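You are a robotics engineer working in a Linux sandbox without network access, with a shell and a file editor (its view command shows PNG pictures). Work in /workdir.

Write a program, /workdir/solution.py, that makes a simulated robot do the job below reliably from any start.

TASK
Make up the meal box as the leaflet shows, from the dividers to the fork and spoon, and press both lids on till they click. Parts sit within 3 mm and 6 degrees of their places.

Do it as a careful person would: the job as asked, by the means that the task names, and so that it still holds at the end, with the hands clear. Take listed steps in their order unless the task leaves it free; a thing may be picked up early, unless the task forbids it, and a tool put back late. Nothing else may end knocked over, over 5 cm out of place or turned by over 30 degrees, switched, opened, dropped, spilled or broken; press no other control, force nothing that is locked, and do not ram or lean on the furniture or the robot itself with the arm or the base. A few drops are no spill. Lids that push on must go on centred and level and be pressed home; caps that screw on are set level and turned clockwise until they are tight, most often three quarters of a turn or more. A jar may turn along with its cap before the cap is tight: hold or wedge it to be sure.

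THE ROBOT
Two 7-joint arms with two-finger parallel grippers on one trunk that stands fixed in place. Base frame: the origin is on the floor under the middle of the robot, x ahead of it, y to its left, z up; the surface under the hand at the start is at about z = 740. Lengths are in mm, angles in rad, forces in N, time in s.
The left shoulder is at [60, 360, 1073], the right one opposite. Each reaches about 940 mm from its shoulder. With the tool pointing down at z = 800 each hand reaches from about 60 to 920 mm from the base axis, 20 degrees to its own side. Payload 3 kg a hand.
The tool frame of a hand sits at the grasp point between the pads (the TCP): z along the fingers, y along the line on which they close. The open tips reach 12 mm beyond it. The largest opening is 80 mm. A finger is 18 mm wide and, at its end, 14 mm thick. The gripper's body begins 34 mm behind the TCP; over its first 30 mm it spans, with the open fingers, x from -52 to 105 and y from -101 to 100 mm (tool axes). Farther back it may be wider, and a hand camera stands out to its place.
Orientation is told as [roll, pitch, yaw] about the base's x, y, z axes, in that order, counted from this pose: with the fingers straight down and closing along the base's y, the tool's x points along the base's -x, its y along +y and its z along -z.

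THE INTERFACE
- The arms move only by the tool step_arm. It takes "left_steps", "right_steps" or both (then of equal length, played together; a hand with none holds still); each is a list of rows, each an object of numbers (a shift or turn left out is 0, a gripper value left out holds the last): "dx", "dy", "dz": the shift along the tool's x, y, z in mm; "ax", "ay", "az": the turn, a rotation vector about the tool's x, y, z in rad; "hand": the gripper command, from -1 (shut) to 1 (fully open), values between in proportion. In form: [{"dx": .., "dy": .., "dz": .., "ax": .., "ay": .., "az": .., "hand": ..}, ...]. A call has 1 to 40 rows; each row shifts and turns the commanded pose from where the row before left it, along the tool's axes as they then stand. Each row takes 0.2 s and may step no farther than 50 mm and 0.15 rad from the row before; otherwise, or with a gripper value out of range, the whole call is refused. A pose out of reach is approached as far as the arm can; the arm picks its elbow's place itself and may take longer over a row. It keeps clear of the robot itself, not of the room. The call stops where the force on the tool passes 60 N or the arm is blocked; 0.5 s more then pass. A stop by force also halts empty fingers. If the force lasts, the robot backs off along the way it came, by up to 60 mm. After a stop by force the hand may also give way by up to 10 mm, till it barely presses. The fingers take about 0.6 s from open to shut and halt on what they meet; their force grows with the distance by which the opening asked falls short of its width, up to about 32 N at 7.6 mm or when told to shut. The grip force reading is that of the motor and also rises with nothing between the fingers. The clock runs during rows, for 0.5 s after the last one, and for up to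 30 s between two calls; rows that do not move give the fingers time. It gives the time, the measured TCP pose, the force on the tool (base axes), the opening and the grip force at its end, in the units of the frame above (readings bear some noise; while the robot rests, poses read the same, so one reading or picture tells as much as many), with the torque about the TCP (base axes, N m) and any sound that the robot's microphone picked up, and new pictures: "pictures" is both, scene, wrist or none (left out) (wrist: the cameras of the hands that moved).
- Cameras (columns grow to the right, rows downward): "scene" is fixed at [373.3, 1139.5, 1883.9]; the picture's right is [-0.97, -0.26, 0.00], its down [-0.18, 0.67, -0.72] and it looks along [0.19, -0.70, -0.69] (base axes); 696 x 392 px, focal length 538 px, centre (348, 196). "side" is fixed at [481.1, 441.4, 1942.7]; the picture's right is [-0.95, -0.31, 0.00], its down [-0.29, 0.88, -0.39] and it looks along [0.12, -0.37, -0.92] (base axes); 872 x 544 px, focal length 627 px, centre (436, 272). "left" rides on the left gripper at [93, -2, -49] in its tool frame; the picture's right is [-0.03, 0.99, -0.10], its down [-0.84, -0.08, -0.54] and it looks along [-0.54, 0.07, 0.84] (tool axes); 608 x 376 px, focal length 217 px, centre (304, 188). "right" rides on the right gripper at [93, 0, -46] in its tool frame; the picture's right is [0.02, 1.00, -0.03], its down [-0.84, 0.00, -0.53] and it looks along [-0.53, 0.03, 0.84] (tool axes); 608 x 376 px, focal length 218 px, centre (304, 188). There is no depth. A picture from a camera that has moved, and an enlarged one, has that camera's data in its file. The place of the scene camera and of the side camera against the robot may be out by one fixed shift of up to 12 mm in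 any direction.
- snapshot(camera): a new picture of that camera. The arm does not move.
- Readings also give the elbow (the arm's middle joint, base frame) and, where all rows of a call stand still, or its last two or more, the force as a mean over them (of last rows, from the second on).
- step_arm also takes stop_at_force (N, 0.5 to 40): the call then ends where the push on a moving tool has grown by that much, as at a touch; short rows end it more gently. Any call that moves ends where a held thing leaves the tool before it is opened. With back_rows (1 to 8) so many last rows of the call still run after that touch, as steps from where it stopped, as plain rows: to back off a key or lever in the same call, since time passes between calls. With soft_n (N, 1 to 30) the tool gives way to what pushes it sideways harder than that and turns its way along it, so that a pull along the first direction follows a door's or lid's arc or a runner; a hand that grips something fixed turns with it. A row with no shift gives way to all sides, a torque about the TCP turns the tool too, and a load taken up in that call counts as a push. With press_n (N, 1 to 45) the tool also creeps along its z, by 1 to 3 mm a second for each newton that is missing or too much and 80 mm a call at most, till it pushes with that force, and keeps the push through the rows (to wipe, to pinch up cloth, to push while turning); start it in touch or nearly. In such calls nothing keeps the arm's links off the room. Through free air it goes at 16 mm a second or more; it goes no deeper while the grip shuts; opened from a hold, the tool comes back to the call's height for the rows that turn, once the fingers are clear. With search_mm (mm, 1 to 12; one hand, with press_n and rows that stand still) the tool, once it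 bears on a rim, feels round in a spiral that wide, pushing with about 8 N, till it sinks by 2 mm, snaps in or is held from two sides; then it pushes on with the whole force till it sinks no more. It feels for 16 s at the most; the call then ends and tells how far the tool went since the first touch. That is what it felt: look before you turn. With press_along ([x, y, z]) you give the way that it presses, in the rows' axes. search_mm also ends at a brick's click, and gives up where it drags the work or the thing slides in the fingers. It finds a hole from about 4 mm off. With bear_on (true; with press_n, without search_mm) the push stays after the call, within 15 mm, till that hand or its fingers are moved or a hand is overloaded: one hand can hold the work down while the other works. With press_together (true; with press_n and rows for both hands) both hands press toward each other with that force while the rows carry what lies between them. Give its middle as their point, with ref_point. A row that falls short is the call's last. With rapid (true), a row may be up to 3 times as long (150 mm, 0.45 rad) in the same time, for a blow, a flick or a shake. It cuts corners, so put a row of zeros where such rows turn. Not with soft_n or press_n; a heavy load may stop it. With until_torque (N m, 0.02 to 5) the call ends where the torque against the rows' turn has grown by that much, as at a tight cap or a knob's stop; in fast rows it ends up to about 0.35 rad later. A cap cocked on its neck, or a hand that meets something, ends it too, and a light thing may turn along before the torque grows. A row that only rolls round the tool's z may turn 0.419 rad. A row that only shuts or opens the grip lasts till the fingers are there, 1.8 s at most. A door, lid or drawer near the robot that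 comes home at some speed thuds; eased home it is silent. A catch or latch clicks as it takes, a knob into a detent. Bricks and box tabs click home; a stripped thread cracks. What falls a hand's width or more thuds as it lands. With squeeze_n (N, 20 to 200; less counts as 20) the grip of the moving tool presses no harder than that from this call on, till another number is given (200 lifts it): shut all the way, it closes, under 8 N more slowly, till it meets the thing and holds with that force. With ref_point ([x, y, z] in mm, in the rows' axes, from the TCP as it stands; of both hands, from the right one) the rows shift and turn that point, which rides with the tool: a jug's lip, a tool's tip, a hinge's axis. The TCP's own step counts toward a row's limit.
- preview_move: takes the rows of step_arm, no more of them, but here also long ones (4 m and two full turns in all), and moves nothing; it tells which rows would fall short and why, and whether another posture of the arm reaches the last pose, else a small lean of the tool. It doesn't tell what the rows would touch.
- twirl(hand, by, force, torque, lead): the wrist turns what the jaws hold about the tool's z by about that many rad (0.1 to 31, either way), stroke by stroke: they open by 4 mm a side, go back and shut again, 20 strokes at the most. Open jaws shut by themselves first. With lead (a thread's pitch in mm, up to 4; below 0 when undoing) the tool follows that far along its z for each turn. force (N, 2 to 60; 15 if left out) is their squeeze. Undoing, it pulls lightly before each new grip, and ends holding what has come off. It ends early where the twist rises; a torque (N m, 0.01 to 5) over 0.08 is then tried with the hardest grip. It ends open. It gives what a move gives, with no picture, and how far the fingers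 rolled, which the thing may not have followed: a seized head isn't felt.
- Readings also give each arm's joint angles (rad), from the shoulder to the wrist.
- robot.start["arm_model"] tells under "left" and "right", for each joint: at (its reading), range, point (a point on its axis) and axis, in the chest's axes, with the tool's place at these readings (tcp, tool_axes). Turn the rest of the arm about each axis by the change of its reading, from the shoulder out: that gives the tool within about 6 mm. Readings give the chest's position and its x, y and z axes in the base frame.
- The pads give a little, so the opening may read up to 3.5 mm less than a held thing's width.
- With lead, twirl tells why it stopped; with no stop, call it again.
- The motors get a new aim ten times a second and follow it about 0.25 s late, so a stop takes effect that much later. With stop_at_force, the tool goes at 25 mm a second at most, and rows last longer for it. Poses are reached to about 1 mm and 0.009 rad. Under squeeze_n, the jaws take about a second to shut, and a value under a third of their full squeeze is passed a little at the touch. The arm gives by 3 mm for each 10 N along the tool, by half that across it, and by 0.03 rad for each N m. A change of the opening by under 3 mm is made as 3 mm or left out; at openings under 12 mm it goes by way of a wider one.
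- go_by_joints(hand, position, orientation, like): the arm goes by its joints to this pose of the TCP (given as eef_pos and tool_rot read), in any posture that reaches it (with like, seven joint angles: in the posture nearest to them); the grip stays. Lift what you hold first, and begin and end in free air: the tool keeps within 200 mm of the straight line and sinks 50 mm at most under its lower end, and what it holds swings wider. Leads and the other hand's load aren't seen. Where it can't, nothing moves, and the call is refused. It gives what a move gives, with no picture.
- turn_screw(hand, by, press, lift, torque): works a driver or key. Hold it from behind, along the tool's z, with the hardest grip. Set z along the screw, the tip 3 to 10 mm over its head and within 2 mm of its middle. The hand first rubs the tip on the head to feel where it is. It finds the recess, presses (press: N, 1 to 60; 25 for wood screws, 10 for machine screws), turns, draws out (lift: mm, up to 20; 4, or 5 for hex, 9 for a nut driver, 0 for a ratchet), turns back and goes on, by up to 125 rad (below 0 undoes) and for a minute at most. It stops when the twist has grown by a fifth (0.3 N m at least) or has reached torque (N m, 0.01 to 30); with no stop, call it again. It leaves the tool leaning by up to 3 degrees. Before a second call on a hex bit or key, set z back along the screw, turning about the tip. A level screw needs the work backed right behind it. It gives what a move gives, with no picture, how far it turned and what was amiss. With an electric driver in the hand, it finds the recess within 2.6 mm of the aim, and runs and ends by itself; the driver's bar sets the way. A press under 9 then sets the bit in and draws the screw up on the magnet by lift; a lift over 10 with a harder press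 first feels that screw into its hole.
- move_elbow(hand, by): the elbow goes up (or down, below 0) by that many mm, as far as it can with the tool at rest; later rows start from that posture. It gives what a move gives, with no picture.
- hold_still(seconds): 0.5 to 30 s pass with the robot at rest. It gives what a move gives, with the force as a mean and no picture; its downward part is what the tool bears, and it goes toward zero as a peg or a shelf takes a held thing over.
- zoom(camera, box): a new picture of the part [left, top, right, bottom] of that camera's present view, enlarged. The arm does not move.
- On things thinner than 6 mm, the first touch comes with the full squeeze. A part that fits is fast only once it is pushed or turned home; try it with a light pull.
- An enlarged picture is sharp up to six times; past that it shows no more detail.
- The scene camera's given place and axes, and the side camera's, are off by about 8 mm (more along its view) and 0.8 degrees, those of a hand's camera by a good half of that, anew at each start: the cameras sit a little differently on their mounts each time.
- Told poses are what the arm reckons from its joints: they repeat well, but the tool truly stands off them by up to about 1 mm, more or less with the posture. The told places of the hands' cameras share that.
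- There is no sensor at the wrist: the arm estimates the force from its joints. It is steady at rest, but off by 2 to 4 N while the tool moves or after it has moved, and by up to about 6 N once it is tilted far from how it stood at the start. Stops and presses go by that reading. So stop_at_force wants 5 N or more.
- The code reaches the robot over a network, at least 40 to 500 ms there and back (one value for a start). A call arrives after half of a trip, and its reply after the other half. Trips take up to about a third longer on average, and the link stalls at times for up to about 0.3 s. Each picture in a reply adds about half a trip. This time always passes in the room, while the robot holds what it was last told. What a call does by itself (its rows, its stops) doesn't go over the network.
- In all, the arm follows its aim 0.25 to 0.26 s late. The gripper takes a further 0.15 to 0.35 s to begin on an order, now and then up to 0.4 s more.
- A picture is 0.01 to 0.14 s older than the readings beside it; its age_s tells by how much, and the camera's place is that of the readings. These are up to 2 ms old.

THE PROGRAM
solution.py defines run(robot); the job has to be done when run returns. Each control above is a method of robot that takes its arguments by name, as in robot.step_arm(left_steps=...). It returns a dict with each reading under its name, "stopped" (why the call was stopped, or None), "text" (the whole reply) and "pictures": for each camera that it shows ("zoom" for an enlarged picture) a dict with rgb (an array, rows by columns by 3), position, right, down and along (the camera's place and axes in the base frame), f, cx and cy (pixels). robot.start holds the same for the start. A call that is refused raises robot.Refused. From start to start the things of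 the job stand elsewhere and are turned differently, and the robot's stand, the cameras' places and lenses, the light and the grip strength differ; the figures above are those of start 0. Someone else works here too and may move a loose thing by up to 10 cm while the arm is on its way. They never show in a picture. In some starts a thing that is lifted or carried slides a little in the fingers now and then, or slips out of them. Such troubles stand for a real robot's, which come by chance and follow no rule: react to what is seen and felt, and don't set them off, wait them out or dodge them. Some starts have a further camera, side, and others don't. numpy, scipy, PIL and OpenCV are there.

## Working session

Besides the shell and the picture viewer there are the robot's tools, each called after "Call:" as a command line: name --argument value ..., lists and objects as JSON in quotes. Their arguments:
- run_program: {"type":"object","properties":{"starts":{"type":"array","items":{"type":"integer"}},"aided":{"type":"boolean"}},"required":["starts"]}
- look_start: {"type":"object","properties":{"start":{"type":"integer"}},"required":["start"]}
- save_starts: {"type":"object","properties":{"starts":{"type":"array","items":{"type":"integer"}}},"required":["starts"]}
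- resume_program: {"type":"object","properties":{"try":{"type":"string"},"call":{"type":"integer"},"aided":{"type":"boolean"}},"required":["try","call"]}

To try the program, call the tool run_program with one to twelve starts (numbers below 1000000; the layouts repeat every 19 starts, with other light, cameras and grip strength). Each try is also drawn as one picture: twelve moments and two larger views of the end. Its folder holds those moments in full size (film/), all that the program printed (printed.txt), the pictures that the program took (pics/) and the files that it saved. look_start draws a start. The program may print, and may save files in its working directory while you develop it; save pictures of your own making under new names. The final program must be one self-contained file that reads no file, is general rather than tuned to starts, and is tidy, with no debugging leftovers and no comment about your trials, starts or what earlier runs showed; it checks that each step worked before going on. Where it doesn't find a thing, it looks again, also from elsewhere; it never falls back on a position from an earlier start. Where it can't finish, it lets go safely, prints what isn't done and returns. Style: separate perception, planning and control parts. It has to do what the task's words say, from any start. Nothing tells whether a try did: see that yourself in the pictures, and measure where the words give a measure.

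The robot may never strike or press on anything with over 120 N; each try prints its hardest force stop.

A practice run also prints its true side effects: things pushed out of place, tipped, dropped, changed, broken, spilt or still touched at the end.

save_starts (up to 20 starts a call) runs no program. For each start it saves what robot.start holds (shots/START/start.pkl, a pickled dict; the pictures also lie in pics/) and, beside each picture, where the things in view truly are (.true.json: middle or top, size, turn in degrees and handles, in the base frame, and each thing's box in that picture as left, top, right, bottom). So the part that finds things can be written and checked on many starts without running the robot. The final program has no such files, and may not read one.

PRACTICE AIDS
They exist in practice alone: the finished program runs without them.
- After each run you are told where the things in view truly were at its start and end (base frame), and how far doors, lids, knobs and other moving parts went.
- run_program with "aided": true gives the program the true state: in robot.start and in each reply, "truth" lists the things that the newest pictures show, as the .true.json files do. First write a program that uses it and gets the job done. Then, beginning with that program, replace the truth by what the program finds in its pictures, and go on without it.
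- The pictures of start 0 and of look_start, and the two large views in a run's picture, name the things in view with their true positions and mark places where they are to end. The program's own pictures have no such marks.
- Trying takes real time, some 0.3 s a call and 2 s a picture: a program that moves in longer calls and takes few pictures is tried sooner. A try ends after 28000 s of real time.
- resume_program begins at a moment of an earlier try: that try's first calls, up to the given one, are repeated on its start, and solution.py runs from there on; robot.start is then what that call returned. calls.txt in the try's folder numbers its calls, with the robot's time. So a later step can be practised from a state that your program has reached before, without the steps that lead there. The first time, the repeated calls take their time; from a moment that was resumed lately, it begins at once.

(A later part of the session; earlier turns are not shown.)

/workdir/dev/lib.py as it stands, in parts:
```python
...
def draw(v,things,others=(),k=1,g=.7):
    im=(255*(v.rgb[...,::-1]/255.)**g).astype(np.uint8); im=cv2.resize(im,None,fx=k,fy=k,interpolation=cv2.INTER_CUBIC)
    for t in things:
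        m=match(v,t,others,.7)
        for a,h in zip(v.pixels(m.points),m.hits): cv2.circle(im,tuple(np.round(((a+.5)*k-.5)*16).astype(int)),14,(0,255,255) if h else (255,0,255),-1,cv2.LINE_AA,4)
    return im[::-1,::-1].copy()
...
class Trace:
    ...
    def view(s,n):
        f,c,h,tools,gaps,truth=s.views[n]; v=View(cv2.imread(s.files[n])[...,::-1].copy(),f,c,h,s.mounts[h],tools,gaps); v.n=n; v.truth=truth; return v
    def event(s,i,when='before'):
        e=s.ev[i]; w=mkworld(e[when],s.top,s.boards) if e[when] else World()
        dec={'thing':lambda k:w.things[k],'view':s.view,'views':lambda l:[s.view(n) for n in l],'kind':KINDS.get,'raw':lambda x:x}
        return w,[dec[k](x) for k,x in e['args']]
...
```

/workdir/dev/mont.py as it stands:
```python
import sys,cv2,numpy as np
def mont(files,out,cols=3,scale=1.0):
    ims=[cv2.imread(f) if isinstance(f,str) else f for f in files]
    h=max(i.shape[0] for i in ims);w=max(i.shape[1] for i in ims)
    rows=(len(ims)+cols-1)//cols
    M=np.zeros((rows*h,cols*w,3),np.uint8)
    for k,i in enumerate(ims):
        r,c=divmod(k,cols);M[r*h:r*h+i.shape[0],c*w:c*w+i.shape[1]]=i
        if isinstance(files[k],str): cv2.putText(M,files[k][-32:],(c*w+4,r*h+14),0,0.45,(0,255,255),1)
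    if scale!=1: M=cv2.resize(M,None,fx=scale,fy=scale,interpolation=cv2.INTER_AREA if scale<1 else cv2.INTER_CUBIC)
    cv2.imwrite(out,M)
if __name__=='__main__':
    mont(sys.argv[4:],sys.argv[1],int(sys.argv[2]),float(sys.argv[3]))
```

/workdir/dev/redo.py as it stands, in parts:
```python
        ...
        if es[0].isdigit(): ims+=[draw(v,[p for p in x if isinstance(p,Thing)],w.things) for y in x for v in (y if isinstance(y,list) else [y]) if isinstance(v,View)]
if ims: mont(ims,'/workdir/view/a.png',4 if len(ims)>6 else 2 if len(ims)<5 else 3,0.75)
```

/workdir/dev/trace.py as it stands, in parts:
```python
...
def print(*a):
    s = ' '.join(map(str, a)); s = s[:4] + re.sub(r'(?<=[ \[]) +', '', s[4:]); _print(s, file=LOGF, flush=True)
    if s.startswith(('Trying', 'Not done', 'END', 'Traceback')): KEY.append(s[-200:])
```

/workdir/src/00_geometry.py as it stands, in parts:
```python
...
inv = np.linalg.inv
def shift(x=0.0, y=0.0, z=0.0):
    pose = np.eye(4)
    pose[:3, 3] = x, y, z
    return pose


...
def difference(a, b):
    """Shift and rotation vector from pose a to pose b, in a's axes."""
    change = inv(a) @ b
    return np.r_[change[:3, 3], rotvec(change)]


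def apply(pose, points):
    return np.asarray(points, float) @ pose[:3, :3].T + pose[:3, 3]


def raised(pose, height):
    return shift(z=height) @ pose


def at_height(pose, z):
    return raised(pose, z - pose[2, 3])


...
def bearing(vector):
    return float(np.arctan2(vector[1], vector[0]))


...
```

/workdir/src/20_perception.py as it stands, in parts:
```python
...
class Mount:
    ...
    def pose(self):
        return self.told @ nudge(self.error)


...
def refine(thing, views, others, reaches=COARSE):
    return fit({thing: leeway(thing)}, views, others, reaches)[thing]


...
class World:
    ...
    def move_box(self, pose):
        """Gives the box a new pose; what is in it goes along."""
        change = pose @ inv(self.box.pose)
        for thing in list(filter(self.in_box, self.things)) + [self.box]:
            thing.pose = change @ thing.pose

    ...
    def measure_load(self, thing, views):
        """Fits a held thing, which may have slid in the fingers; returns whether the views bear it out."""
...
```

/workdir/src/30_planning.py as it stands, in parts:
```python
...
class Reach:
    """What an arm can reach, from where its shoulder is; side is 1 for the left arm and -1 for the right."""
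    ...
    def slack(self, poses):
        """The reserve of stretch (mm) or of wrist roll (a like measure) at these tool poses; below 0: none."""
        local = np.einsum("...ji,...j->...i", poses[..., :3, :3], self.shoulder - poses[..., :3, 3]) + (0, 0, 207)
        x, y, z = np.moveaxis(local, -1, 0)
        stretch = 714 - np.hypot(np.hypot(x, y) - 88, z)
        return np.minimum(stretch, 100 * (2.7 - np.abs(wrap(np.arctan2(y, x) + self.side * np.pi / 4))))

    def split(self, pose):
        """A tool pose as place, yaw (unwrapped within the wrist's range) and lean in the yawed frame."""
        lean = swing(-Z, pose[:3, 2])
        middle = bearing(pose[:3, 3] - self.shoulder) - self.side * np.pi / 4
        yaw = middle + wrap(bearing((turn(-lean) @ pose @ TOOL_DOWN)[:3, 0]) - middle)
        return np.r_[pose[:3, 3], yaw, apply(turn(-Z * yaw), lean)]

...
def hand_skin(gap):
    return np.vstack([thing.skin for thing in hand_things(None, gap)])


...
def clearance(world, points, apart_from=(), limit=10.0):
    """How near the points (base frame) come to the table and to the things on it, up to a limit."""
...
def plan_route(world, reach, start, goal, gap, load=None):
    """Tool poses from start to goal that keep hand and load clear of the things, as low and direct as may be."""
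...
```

```bash
cd /workdir && grep -h -E "DIAG|MISFIT (fork|spoon)" runs/012_start[02]/trace.txt | cut -c1-130; grep -h -E "lowered to" runs/012_start[0]/trace.txt | cut -c1-100; grep -h JOINTS runs/012_start2/trace.txt | tail -3;  sed -n '/take fork/,/nowhere/p' runs/012_start4/trace.txt | cut -c1-170 | grep -v -E "stop_8.*g[0-9.]* $|JOINTS|match_up" | head -120
```

```text
   DIAG lowered True [-0. 0.1 -0. 0. -0. -0. ] gap 7.5 tool in box [4.1 -38.6 20.7] s 0.996
   DIAG opened True [0.2 4.1 -0. 0. -0. 0.4] gap 11.6 tool in box [3.4 -42.9 20.2] s 0.996
   DIAG backed True [0.1 -0.3 -0. 0. -0. 0. ] gap 11.6 tool in box [3.1 -42.7 55. ] s 0.996
MISFIT fork [-1.1 -6.6 -1. ] [0.2 -0.7 -0.6]
MISFIT fork [-1.2 0.9 -0.6] [0.4 -0.6 0.5]
   DIAG lowered True [0.1 0.1 -0. 0. -0. 0.1] gap 7.8 tool in box [6.9 -66.7 23.5] s 0.996
   DIAG opened True [0.2 -2.9 -0. 0. -0. -0.2] gap 12.5 tool in box [6.7 -63.7 22.9] s 0.996
   DIAG backed True [-0.1 -0.3 -0. -0. 0. -0. ] gap 12.8 tool in box [11.7 -64.4 57.3] s 0.996
MISFIT spoon [0.5 2.1 -0.8] [-2.2 -1. -0.1]
MISFIT spoon [0.8 -0.7 -0. ] [-0.9 -1.3 0.2]
   DIAG lowered True [-0. 0.2 -0. -0. -0. -0. ] gap 8.0 tool in box [5.9 -39.3 23. ] s 1.039
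   DIAG opened True [0.2 6.2 0. -0. 0. 0.3] gap 12.8 tool in box [5. -45.4 21. ] s 1.039
   DIAG backed True [-0.2 -0.1 -0. -0. -0. 0.1] gap 12.8 tool in box [5. -46. 55.5] s 1.039
MISFIT fork [1.2 -7.4 0.4] [1.9 -0.5 -1.5]
MISFIT fork [1.2 -0.1 0.3] [0.8 -0.7 0.1]
   DIAG lowered True [0. 0. 0. -0. 0. 0.1] gap 11.2 tool in box [-46.1 -66.8 25.2] s 1.039
   DIAG opened True [-0.5 -3. 0. -0. 0. 0.6] gap 16.0 tool in box [-45.8 -63.5 24.8] s 1.039
   DIAG backed True [0.2 0.1 0. -0. -0. -0.1] gap 16.0 tool in box [-57.1 -61.8 55.4] s 1.039
MISFIT spoon [0.8 5. 0.3] [-2.4 -1. -0.3]
MISFIT spoon [1. -0.9 0.5] [-2.3 -1.3 -0.2]
   lowered to 0.5 [-0.9 0.6 0.5 -0.2 -0.2 -0.3]
   lowered to -0.3 [0.1 1. -0.3 0.1 0.2 0.2]
   lowered to -0.2 [0.1 -0.6 -0.2 -0.1 0.1 -0.2]
   lowered to 0.3 [0.3 0.2 0.3 0.1 -0.2 -0.3]
   lowered to 0.4 [-0.1 -0. 0.4 0.2 -0.2 0.1]
   lowered to -0.0 [1.6 -0.8 -0. -0. -0.3 -0. ]
   lowered to 1.5 [-0.3 -0.5 1.5 0. -0.1 0.2]
   lowered to 0.2 [-0.2 0.5 0.2 0.1 -0.1 0.1]
   lowered to 0.5 [0.3 0.6 0.5 -0.1 -0.2 0.1]
   lowered to 1.8 [0. -0.3 1.8 -0.1 0.5 0.1]
   JOINTS left [0.4 -0.3 -0.6 2.6 -0.3 0.8 -0. ] 
   JOINTS left [0.4 -0.4 -0.7 2.6 -0.3 0.8 -0. ] 
   JOINTS right [0.4 -0.4 -0.6 2.6 -0.3 0.8 -0. ] 
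#285 take fork[692.7 -247.9 765.2] 200.00
   pick right [5.5 0. 16.4] z[0.0, 0.0, -1.0] open 19 cost 0.0
  E66 missing fork[692.7 -247.9 765.2] -> d[0. 0. 0. 0. 0. -0.] | fork:95/113 spoon:72/29 box l:100/23
   #291 r squee200 z775.1 F[3 2 0] g6.8 
#292 put right
  E67 measure_load fork(held) -> True d[0.1 0.2 -0.6 0.6 0.2 -0.1] | fork:55/71,65/138,87/94,88/113
   lowered to 1.4 [-1.3 0.5 1.4 0.4 0.2 -0.1]
   DIAG lowered True [-0.2 0.3 0. -0. -0. -0. ] gap 6.8 tool in box [4.4 -34.6 21.4] s 0.922
   #305 r squee200 z762.4 F[3 1 0] g11.8 
   DIAG opened True [-0.4 6. 0. -0. -0. -0.1] gap 11.8 tool in box [4.8 -40.6 21.6] s 0.922
   DIAG backed True [-0. -0.2 0. -0. -0. -0. ] gap 11.8 tool in box [5.6 -40.5 53.9] s 0.922
  E69 measure box[727.7 61.9 754.7] -> True d[0.6 -0.4 0. 0. 0. 0.1] | box:99/183,94/211
  E70 measure fork[694.6 84. 750.5] -> True d[-0.5 -5.2 -1.3 0.1 -0.8 -1.8] | fork:94/95,90/117
MISFIT fork [-1.6 -7.5 0. ] [0.4 -0.7 -1.9]
#315 push fork[694.6 84. 750.5]
  E71 measure box[727.7 61.7 754.7] -> True d[0.2 0. 0. 0. 0. -0. ] | box:96/213,95/206
  E72 measure fork[700.5 79.7 750.4] -> True d[0.3 7.3 -0.2 -0. -0.1 0.7] | fork:96/140,89/70
MISFIT fork [-1.1 -0.3 -0.1] [0.4 -0.7 -1.1]
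  E73 measure spoon[637.6 -365.7 758.1] -> True d[0.5 -0.2 -0.2 -1.5 0.2 -0.1] | spoon:84/141,84/212
#328 take spoon[637.6 -365.7 758.1] 200.00
   pick right [5.5 0. 18.3] z[0.0, 0.0, -1.0] open 19 cost 3.0
  E74 missing spoon[637.6 -365.7 758.1] -> d[-0. -0. -0. -0. -0. -0.] | spoon:96/104 box l:0/0
   #334 r squee200 z771.3 F[3 1 0] g6.8 
#335 put right
  E75 measure_load spoon(held) -> True d[0.3 0.2 -0.2 0.6 0.3 0. ] | spoon:47/72,48/128,99/68,98/87
   #347 r stop_8 z780.7 F[3 2 1] g6.8 touch 
   lowered to 17.4 [-0.5 -0.3 17.4 0.3 -0. -0.1]
  E77 measure_load spoon(held) -> True d[0.4 -0. 0.2 0. -0.4 0.2] | spoon:46/71,47/127,99/67,99/84
   #356 r stop_8 z780.7 F[3 2 1] g6.8 touch 
   lowered to 17.3 [-0.8 -0.6 17.3 0.1 0.1 0.3]
  E79 measure_load spoon(held) -> True d[0.2 0. 0.3 0.1 0.1 0.1] | spoon:44/70,49/126,99/70,98/86
   lowered to 0.5 [0.2 -0.2 0.5 -0.1 -0.2 0.1]
   DIAG lowered True [-0.3 -0.4 0. -0. -0. -0.1] gap 6.8 tool in box [5. -62.4 22.6] s 0.922
   #369 r squee200 z763.0 F[1 1 1] g12.2 
   DIAG opened True [-0.1 -5.6 0. -0. -0. -0. ] gap 12.2 tool in box [5.1 -56.7 21.9] s 0.922
   DIAG backed True [0.1 -0.3 0. -0. -0. -0. ] gap 12.2 tool in box [5.2 -56.4 56.5] s 0.922
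  E81 measure box[723.7 65.5 754.9] -> True d[0.5 0.1 -0. -0. 0. 0. ] | box:98/211,84/239
  E82 measure spoon[675. 96.7 750.3] -> True d[-1.3 4.6 -0.8 -0.5 -0.9 -1. ] | spoon:90/93,81/110
MISFIT spoon [-0.9 4.8 -0.3] [-0.6 -1.1 -0.8]
#379 take spoon[675. 96.7 750.3] 200.00
   pick left [5.5 0. 18.3] z[0.0, 0.0, -1.0] open 13 cost 8.8
  E83 missing spoon[675. 96.7 750.3] -> d[0. 0. 0. -0. 0. -0.] | box:90/70 long :72/104 short:71/21 short:100/6 rice :78/134 stew :100/134 sauce:90/10 pot l:100/39 fork:3
   #385 l squee200 z762.5 F[0 0 2] g6.8 
#386 put left
  E84 measure_load spoon(held) -> True d[1.7 0. 0.3 0.1 -0.6 0. ] | spoon:95/42,93/94,94/72,95/83
   #396 l stop_8 z780.5 F[0 1 2] g6.8 touch 
   lowered to 18.0 [-0.3 -0.4 18. -0.4 -0.1 -0.1]
  E86 measure_load spoon(held) -> True d[0.2 -0.1 0. -0.1 -0.4 0. ] | spoon:95/42,90/93,95/73,96/80
   #405 l stop_8 z780.5 F[0 0 2] g6.8 touch 
   lowered to 18.0 [-0.4 -0.1 18. -0.4 -0.1 -0. ]
  E88 measure_load spoon(held) -> True d[0.2 -0.1 0.1 -0.1 -0.1 0.1] | spoon:95/41,89/93,94/69,96/82
   #414 l stop_8 z780.5 F[-1 0 2] g6.8 touch 
   lowered to 17.9 [-0.8 0.1 17.9 -0.4 -0.1 -0.1]
  E90 measure_load spoon(held) -> True d[-0. 0. 0.2 0. 0.1 -0. ] | spoon:92/40,86/93,97/69,99/80
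   #423 l stop_8 z780.7 F[-1 0 2] g6.8 touch 
   lowered to 18.1 [-0.9 -0.5 18.1 -0. -0.1 0.3]
Trying again: the spoon does not go into its seat.
#426 put left
  E92 measure_load spoon(held) -> True d[0.4 -0.1 0.1 -0.2 -0.7 0.1] | spoon:95/43,95/92,94/71,96/82
   #437 l stop_8 z780.9 F[-1 -1 2] g6.8 touch 
   lowered to 18.3 [0.3 -0.6 18.3 -0. 0. 0. ]
  E94 measure_load spoon(held) -> True d[0.2 -0.1 -0. -0.2 -0.4 0.1] | spoon:100/43,93/94,94/72,96/80
   #446 l stop_8 z780.6 F[0 0 2] g6.8 touch 
   lowered to 18.0 [-0.3 0. 18. -0.2 -0.2 0.1]
  E96 measure_load spoon(held) -> True d[0.1 0. -0.1 0.1 -0.2 -0.1] | spoon:86/43,87/93,93/71,96/78
   lowered to 1.1 [-1.2 -0.2 1.1 -0.2 0. 0. ]
   DIAG lowered True [3.4 0.5 0. -0. -0. -0.5] gap 6.8 tool in box [0.5 -63.2 22.5] s 0.922
   #458 l squee200 z762.7 F[-1 1 2] g12.2 
   DIAG opened True [-0.2 -6.4 0. -0. 0. 0.1] gap 12.2 tool in box [0.7 -56.8 21.4] s 0.922
   DIAG backed True [-3. -0.9 0. -0. -0. 0.4] gap 12.2 tool in box [4.5 -56.5 56.3] s 0.922
  E98 measure box[718.4 67.1 755.1] -> True d[0.7 0.1 -0. 0. -0. 0. ] | box:8/176,38/117
  E99 measure spoon[671.1 99.7 750. ] -> True d[1.5 5.9 -1.9 -0.9 -0.7 -1.2] | spoon:91/117,93/100
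MISFIT spoon [-2.7 5.3 -0.8] [-1.2 -0.6 -0.7]
#468 take spoon[671.1 99.7 750. ] 200.00
   pick left [5.5 0. 18.3] z[0.0, 0.0, -1.0] open 13 cost 9.6
  E100 missing spoon[671.1 99.7 750. ] -> d[0. -0. -0. -0. 0. -0.] | box:79/75 long :75/80 short:57/23 short:88/8 rice :76/135 stew :100/130 sauce:80/10 pot l:92/40 fork:
   #474 l squee200 z763.1 F[-1 0 1] g7.2 
#475 put left
  E101 measure_load spoon(held) -> True d[1.4 0.1 0.6 0.4 -1.2 0.1] | spoon:83/41,95/93,93/69,95/82
   #485 l stop_8 z780.6 F[0 0 2] g7.2 touch 
   lowered to 17.2 [0.4 0.2 17.2 0.2 -0. -0.1]
  E103 measure_load spoon(held) -> True d[0.1 0. 0.4 0. 0. -0. ] | spoon:88/42,97/89,96/69,95/80
   #494 l stop_8 z780.6 F[0 0 3] g7.2 touch 
   lowered to 17.3 [0.5 0.2 17.3 0. -0.2 -0.1]
  E105 measure_load spoon(held) -> True d[-0.1 0. 0. 0. 0.2 -0.1] | spoon:88/42,87/90,97/68,99/80
   #503 l stop_8 z779.8 F[0 0 2] g7.2 touch 
   lowered to 16.4 [-0.1 -0.3 16.4 -0.1 -0.2 -0.2]
  E107 measure_load spoon(held) -> True d[0.2 -0.1 0.2 -0.1 -0.2 0. ] | spoon:93/43,89/90,97/70,99/79
   #512 l stop_8 z780.4 F[-1 0 2] g7.2 touch 
   lowered to 17.1 [-0.5 -0.1 17.1 -0.1 -0.2 -0.1]
Trying again: the spoon does not go into its seat.
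#515 put left
  E109 measure_load spoon(held) -> True d[0.2 -0.1 -0.1 -0.2 -0.4 0.1] | spoon:95/41,96/91,96/70,96/80
   #525 l stop_8 z780.7 F[-1 0 3] g6.8 touch 
   lowered to 17.3 [-0.3 -0.1 17.3 0.1 -0.1 -0. ]
  E111 measure_load spoon(held) -> True d[0.2 -0.1 0.1 -0.1 -0.1 0.1] | spoon:100/41,91/91,96/67,96/79
   #535 l stop_8 z780.3 F[-1 0 2] g6.8 touch 
   lowered to 16.8 [-0.4 -0.3 16.8 -0.2 -0.3 0. ]
  E113 measure_load spoon(held) -> True d[0.3 -0.1 0. -0.2 -0.4 0.1] | spoon:95/41,96/91,96/69,96/81
   #544 l stop_8 z780.0 F[-1 1 1] g6.8 touch 
   lowered to 16.5 [-0. 0.1 16.5 -0.1 -0.2 0.1]
  E115 measure_load spoon(held) -> True d[0. -0. 0. 0. -0.1 0. ] | spoon:95/41,95/91,96/68,96/80
   lowered to 0.4 [-0.1 0.2 0.4 -0.1 -0.2 0.1]
   DIAG lowered True [0. -0.2 0. -0. -0. 0. ] gap 6.8 tool in box [4.8 -62.2 22.3] s 0.922
   #556 l squee200 z763.8 F[0 0 2] g12.2 
   DIAG opened True [0.1 -1.8 0. -0. -0. -0.1] gap 12.2 tool in box [4.8 -60.2 22.2] s 0.922
   DIAG backed True [-0.2 -1.3 0. -0. -0. 0.1] gap 12.2 tool in box [4.9 -59.3 54.8] s 0.922
  E117 measure box[714.1 69.3 755.4] -> True d[0.9 0.3 -0. 0. -0. 0.1] | box:11/173,38/118
  E118 measure spoon[662.4 103.7 749.9] -> True d[-1.8 0.2 -1.6 -0.7 -0.5 -0.3] | spoon:82/112,90/101
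MISFIT spoon [-1.9 0.6 -1.2] [-0.8 -0.7 -0.3]
#566 take spoon[662.4 103.7 749.9] 200.00
   pick left [5.5 0. 18.3] z[0.0, 0.0, -1.0] open 19 cost 16.7
  E119 missing spoon[662.4 103.7 749.9] -> d[0. 0. 0. 0. 0. 0.] | box:88/76 long :73/92 short:64/22 short:100/8 rice :78/125 stew :100/120 sauce:89/9 pot l:100/38 fork:93
   #571 l stop_8 z780.5 F[1 1 2] g19.4 touch 
Trying again: the fingers met something on the way to the spoon.
  E120 measure box[714.6 69.2 755.3] -> True d[-0.2 0.5 -0. 0. -0. 0. ] | box:10/170,37/114
  E121 measure spoon[663.1 103.6 749.9] -> True d[-0.1 0.1 0. 0.2 0.1 -0. ] | spoon:81/111,92/100
MISFIT spoon [-2.1 0.8 -1.2] [-0.7 -0.6 -0.3]
#576 take spoon[663.1 103.6 749.9] 200.00
   pick left [-12.9 0. 16.3] z[-0.15, 0.0, -0.99] open 21 cost 16.9
```

View /workdir/runs/012_start4/film.png

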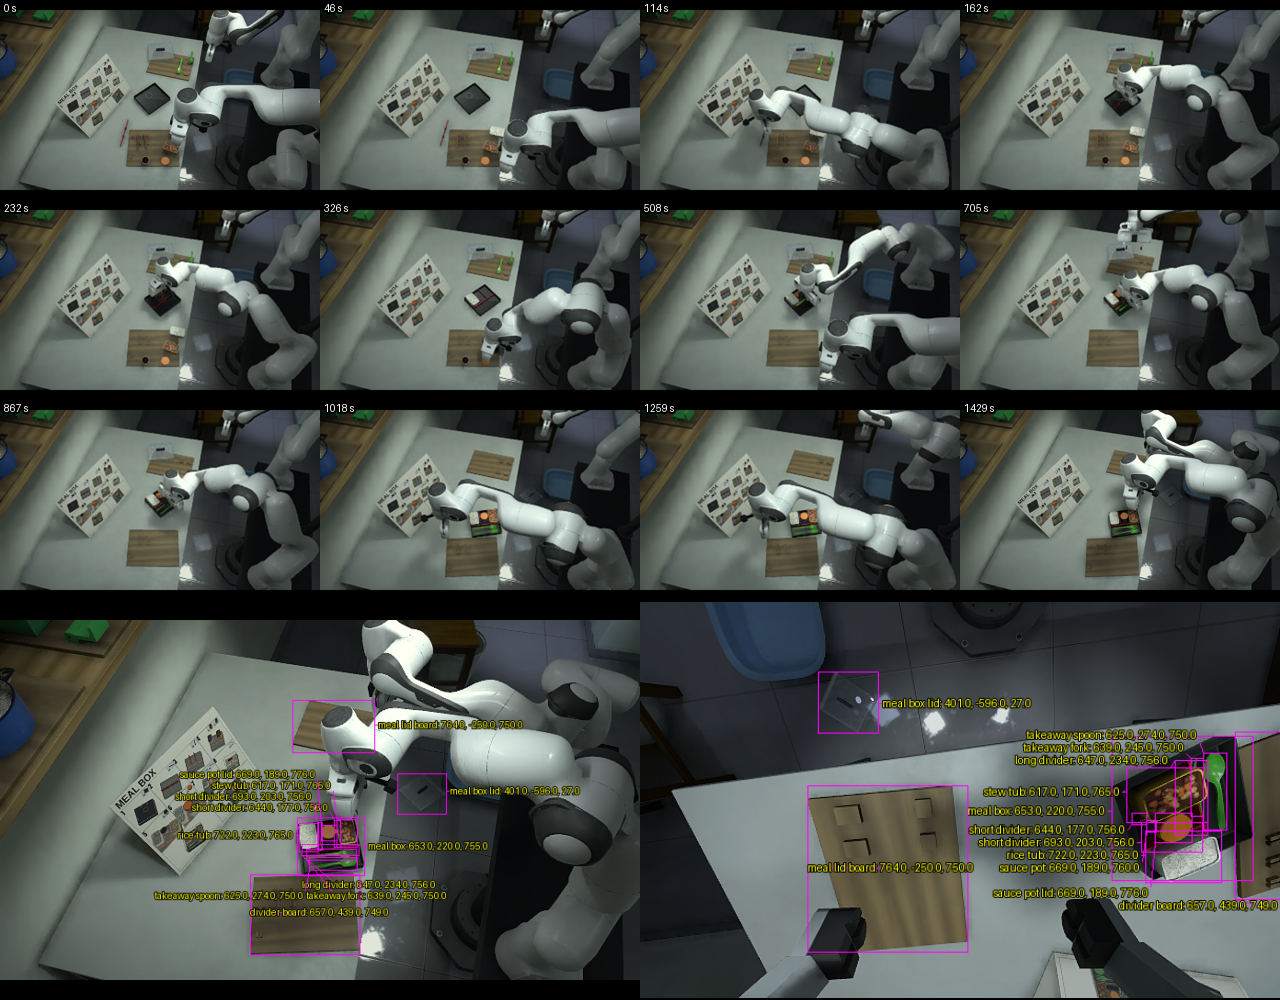

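```bash
cd /workdir/dev && sed -n '/take box lid/,/nowhere/p' ../runs/012_start4/trace.txt | cut -c1-150; grep -E "JOINTS.*\] \[" ../runs/012_*/trace.txt | head -3; grep "out of reach" ../runs/012_start4/trace.txt | cut -c1-220 | head -4; python3 - <<'E'
from lib import *
t=Trace('012_start4')
i=[i for i,e in enumerate(t.ev) if e['name']=='refind' and e['args'][0]==('thing',0)][0]
w,a=t.event(i); ns=sorted(t.views); k=ns.index(a[1][0].n); vs=[t.view(n) for n in ns[k-4:k]]
print(w.box.pose[2,3], t.ev[3]['after'][0][1][2,3])
w.move_box(at_height(w.box.pose,t.ev[3]['after'][0][1][2,3]))
print(refine(w.box,vs,w.things))
mont([draw(v,[w.box],w.things) for v in vs],'/workdir/view/a.png',2,1)
E
```

```text
#590 take box lid[871.1 -330.2 774.5] 200.00
   pick right [0. 0. 49.5] z[0.2, 0.0, -0.98] open 24 cost 2.2
  E126 missing box lid[871.1 -330.2 774.5] -> d[0. 0. 0. -0. 0. 0.] | box l:100/48
   #595 r stop_8 z797.7 F[2 2 1] g23.6 
   #596 r squee200 z797.8 F[2 2 2] g12.5 
#597 put right
Trying again: the box is not where it was.
#604 search box[715.1 69.7 755.3]
   JOINTS right [0.1 -0.3 -0.4 2.6 -0.2 0.8 -0.1] 
  E127 refind box[687.9 226.9 754.6] -> False d[-119. -106.2 -0.6 0. 0. 43. ] | 
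   JOINTS left [0.8 -0.6 -1.1 2.6 -0.6 0.9 0.2] [-0.3 -0.3 0.1 2.6 0. 0.8 -0.2]
   #614 l z1029.8 F[-1 1 -1] g80.2 {'heard': 'thud'}
  E128 refind box[659. 806.5 754.6] -> False d[-574. 84.9 0. -0. -0. -14.9] | 
Trying again: the box is nowhere to be seen.
../runs/012_start4/trace.txt:   JOINTS left [0.8 -0.6 -1.1 2.6 -0.6 0.9 0.2] [-0.3 -0.3 0.1 2.6 0. 0.8 -0.2]
../runs/012_start4/trace.txt:   JOINTS left [2. 0.5 -2.2 2.6 0.5 0.9 -0.6] [-0.3 -0.3 0.1 2.6 0. 0.8 -0.2]
741.4450363469819 740.7951554269658
[[ 11. 143.]
 [ 14. 148.]
 [  5.  93.]
 [  2.  90.]]
```

View /workdir/view/a.png

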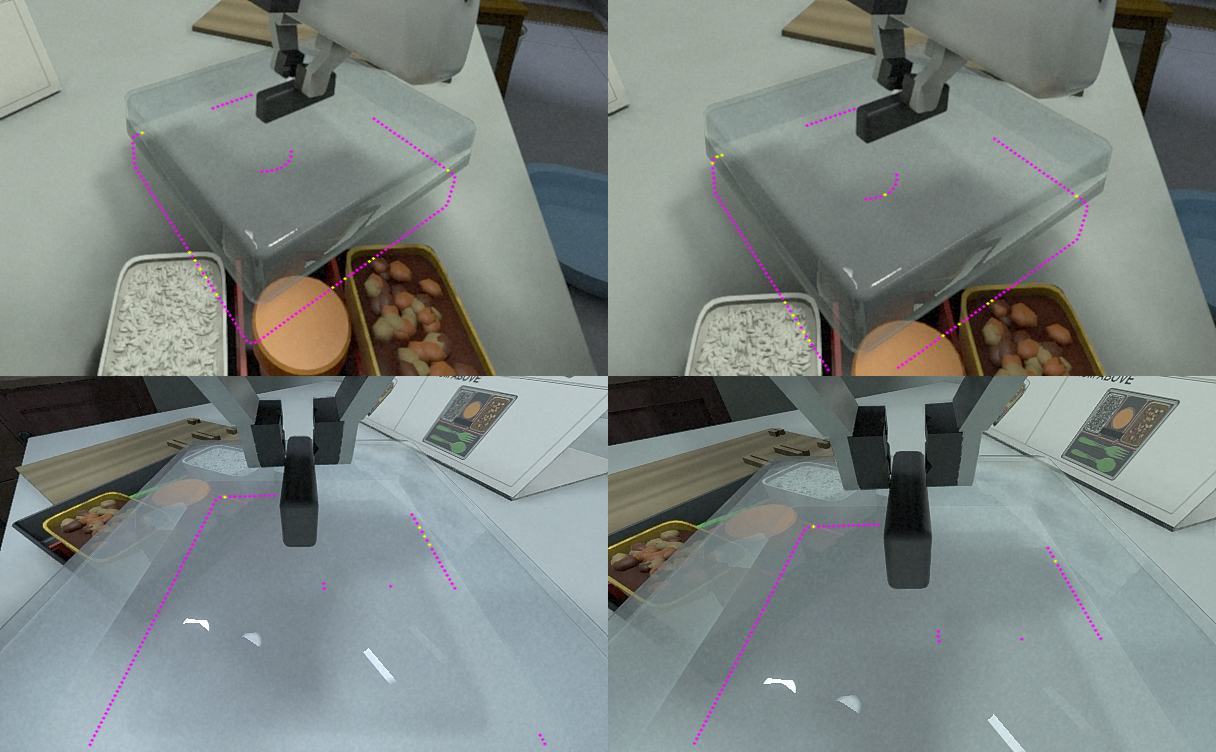

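```bash
cd /workdir/dev && sed -n '/^#576/,/take box lid/p' ../runs/012_start4/trace.txt | cut -c1-150; sed -n 582,604p ../runs/012_start4/calls.txt | tr '\n' ';'; python3 - <<'E'
from lib import *
t=Trace('012_start4')
w,a=t.event(126); lid=a[0]; v=a[1]
for x in w.things: print(x.kind.name,x.middle, round(bearing(x.pose[:3,0]),2))
pick=v.tools['right']@shift(z=30); lid.pose=inv(pick)@lid.pose; lid.holder='right'
goal=t.view(603).tools['right'] if 603 in t.views else None
r=Reach(np.array([60,-360,1073.]),-1); start=raised(pick,25)
skin=np.vstack([hand_skin(12)[::3],lid.skin])
print([clearance(w,apply(p,skin)) for p in (start,goal)], r.slack(start), r.slack(goal))
route=plan_route(w,r,start,goal,12,lid); print(r.split(start),[r.split(p) for p in route])
ns=[n for n in sorted(t.views) if 582<n<596]; print(ns)
mont([draw(t.view(n),[]) for n in ns],'/workdir/view/a.png',3,.7)
E
```

```text
#576 take spoon[663.1 103.6 749.9] 200.00
   pick left [-12.9 0. 16.3] z[-0.15, 0.0, -0.99] open 21 cost 16.9
  E122 missing spoon[663.1 103.6 749.9] -> d[-0. 0. 0. 0. -0. 0.] | box:88/76 long :79/89 short:86/22 short:100/11 rice :63/136 stew :100/44 sauce:82/
   #580 l stop_8 z781.5 F[-1 0 4] g21.3 touch 
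Trying again: the fingers met something on the way to the spoon.
  E123 measure box[715.1 69.7 755.3] -> True d[-0.6 0.1 -0.1 0. -0. -0.2] | box:16/173,33/117
  E124 measure spoon[663.2 103.4 750.6] -> True d[0.9 0.1 0.7 0.1 -0.2 0.2] | spoon:88/113,89/99
MISFIT spoon [-1.2 0.9 -0.4] [-0.6 -0.8 -0.1]
   JOINTS left [0.2 -0.3 -0.4 2.6 -0.2 0.8 -0.1] 
  E125 measure box lid[871.1 -330.2 774.5] -> True d[0.6 0.5 -0.6 0.9 0.3 -0.3] | box l:100/46,100/54
#590 take box lid[871.1 -330.2 774.5] 200.00
582 901.3 s step_arm;583 901.4 s zoom;584 903.9 s step_arm;585 904.0 s zoom;586 908.8 s step_arm;587 911.5 s step_arm;588 911.6 s zoom;589 914.3 s step_arm;590 914.4 s zoom;591 916.5 s step_arm;592 917.9 s step_arm;593 919.1 s step_arm;594 919.2 s snapshot;595 922.2 s step_arm;596 924.0 s step_arm;597 925.6 s step_arm;598 930.5 s step_arm;599 934.5 s step_arm;600 934.6 s zoom;601 934.8 s zoom;602 934.9 s snapshot;603 935.0 s zoom;604 937.2 s step_arm;box [715.09  69.7  755.27] -2.13
leaflet [1085.66  218.84  871.63] -1.84
long divider [702.83  78.05 756.62] -2.13
short divider [756.37  76.28 756.37] 2.58
short divider [726.86  29.84 756.44] 2.58
rice tub [772.99 100.76 765.15] 1.0
stew tub [712.25   1.57 765.  ] 1.0
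sauce pot [742.99  52.   761.29] 0.72
pot lid [742.07  52.5  776.75] -0.09
fork [688.08  87.89 750.96] -2.15
spoon [663.24 103.42 750.61] -2.13
box lid [ 871.15 -330.2   774.52] 0.4Traceback (most recent call last):
  File "<stdin>", line 5, in <module>
AttributeError: 'Thing' object has no attribute 'tools'
```

```bash
cd /workdir/dev && python3 - <<'E'
from lib import *
t=Trace('012_start4')
w,a=t.event(126); lid=a[1]; v=a[0]
pick=v.tools['right']@shift(z=30); lid.pose=inv(pick)@lid.pose; lid.holder='right'
goal=t.view(603).tools['right']
r=Reach(np.array([60,-360,1073.]),-1); start=raised(pick,25)
skin=np.vstack([hand_skin(12)[::3],lid.skin])
print([clearance(w,apply(p,skin)) for p in (start,goal)], r.slack(start), r.slack(goal))
route=plan_route(w,r,start,goal,12,lid); print(r.split(start),[r.split(p) for p in route])
w,a=t.event(125)
ns=[583,585,588,590,594]
for n in ns+[600]: print(n,[Reach(np.array([60,360*s,1073.]),s).split(t.view(n).tools[h]) for h,s in (('left',1),('right',-1))])
mont([draw(t.view(n),[]) for n in ns],'/workdir/view/a.png',3,.7)
E
```

```text
[np.float64(9.218615214725322), np.float64(9.218615214725322)] 19.288003263788482 53.22673862287354
[ 870.81 -331.01  822.82    0.4     0.02   -0.17    0.  ] [array([ 870.81, -331.01,  846.29,    0.4 ,    0.02,   -0.17,    0.  ]), array([714.33,  68.93, 846.29,   1.01,   0.01,  -0.2 ,   0.  ]), array([714.33,  68.93, 846.29,   1.01,   0.01,  -0.2 ,   0.  ])]
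583 [array([608.02, 137.44, 919.83,   1.01,  -0.  ,  -0.  ,   0.  ]), array([ 457.8, -449.8,  984.5,   -0. ,   -0. ,    0. ,    0. ])]
585 [array([798.54, -57.2 , 919.67,   1.01,  -0.3 ,   0.01,   0.  ]), array([ 457.9, -450.1,  984.5,   -0. ,   -0. ,    0. ,    0. ])]
588 [array([461.5, 449.2, 983.2,   0. ,   0. ,  -0. ,   0. ]), array([ 798.92, -527.95,  954.7 ,   -0.  ,    0.  ,    0.  ,    0.  ])]
590 [array([461.5, 449.4, 982.9,   0. ,   0. ,  -0. ,   0. ]), array([ 800.03, -196.16,  955.33,   -0.  ,    0.  ,    0.  ,    0.  ])]
594 [array([461.4, 449.4, 983. ,   0. ,   0. ,  -0. ,   0. ]), array([ 866.2 , -333.48,  827.36,    0.4 ,    0.02,   -0.17,    0.  ])]
600 [array([ 667.29,  248.54, 1008.48,   -1.31,    0.  ,   -0.5 ,    0.  ]), array([714.1 ,  68.9 , 846.1 ,   1.01,   0.  ,  -0.2 ,   0.  ])]
```

```bash
cd /workdir/dev && python3 - <<'E'
from lib import *
t=Trace('012_start4')
w,a=t.event(127); vs=[t.view(n) for n in (600,601,602,603)]; lid=w.things[-1]; b=lid.pose
print(w.measure_load(lid,vs), difference(b,lid.pose)*[1,1,1,57,57,57], refine(lid,vs,w.things).tolist())
E
grep -h "measure_load" ../runs/01*/trace.txt | sed 's/box\[[^]]*\]//' | awk -F'd\\[' '{split($2,a,/[] ]/); if (a[1]^2+a[3]^2>6 || a[5]^2>5) print substr($0,1,110)}'
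```

```text
True [ -2.22   0.49 -14.68   0.49   0.55  -0.09] [[18.0, 26.0], [20.0, 31.0], [41.0, 41.0], [51.0, 52.0]]
  E25 measure_load short divider(held) -> True d[-2.6 0. -0.7 -0.5 0.7 0.4] | short:97/39,99/80,95/44,91/67
  E31 measure_load short divider(held) -> True d[0.3 -0. -2.5 0.5 0. 0. ] | short:87/38,100/104,100/50,97/73
  E37 measure_load rice tub(held) -> True d[-0.8 0.8 -3.9 0.1 0.6 0.4] | rice :88/91,90/162,81/205,83/316
  E55 measure_load pot lid(held) -> True d[-0.7 -0.1 -2.5 0.2 1.8 0.1] | pot l:25/12,67/18,100/52,100/116
  E68 measure_load fork(held) -> True d[2.3 -0.1 1.4 -0.9 -2.3 -0.1] | fork:36/109,44/261,97/209,96/209
  E77 measure_load spoon(held) -> True d[-2.2 0.7 -1.3 1.8 0.7 0.1] | spoon:77/73,80/197,92/36,82/78
  E39 measure_load rice tub(held) -> True d[0.4 0.3 -6. -0.1 -0.6 0.1] | rice :66/70,74/154,71/194,70/275
```

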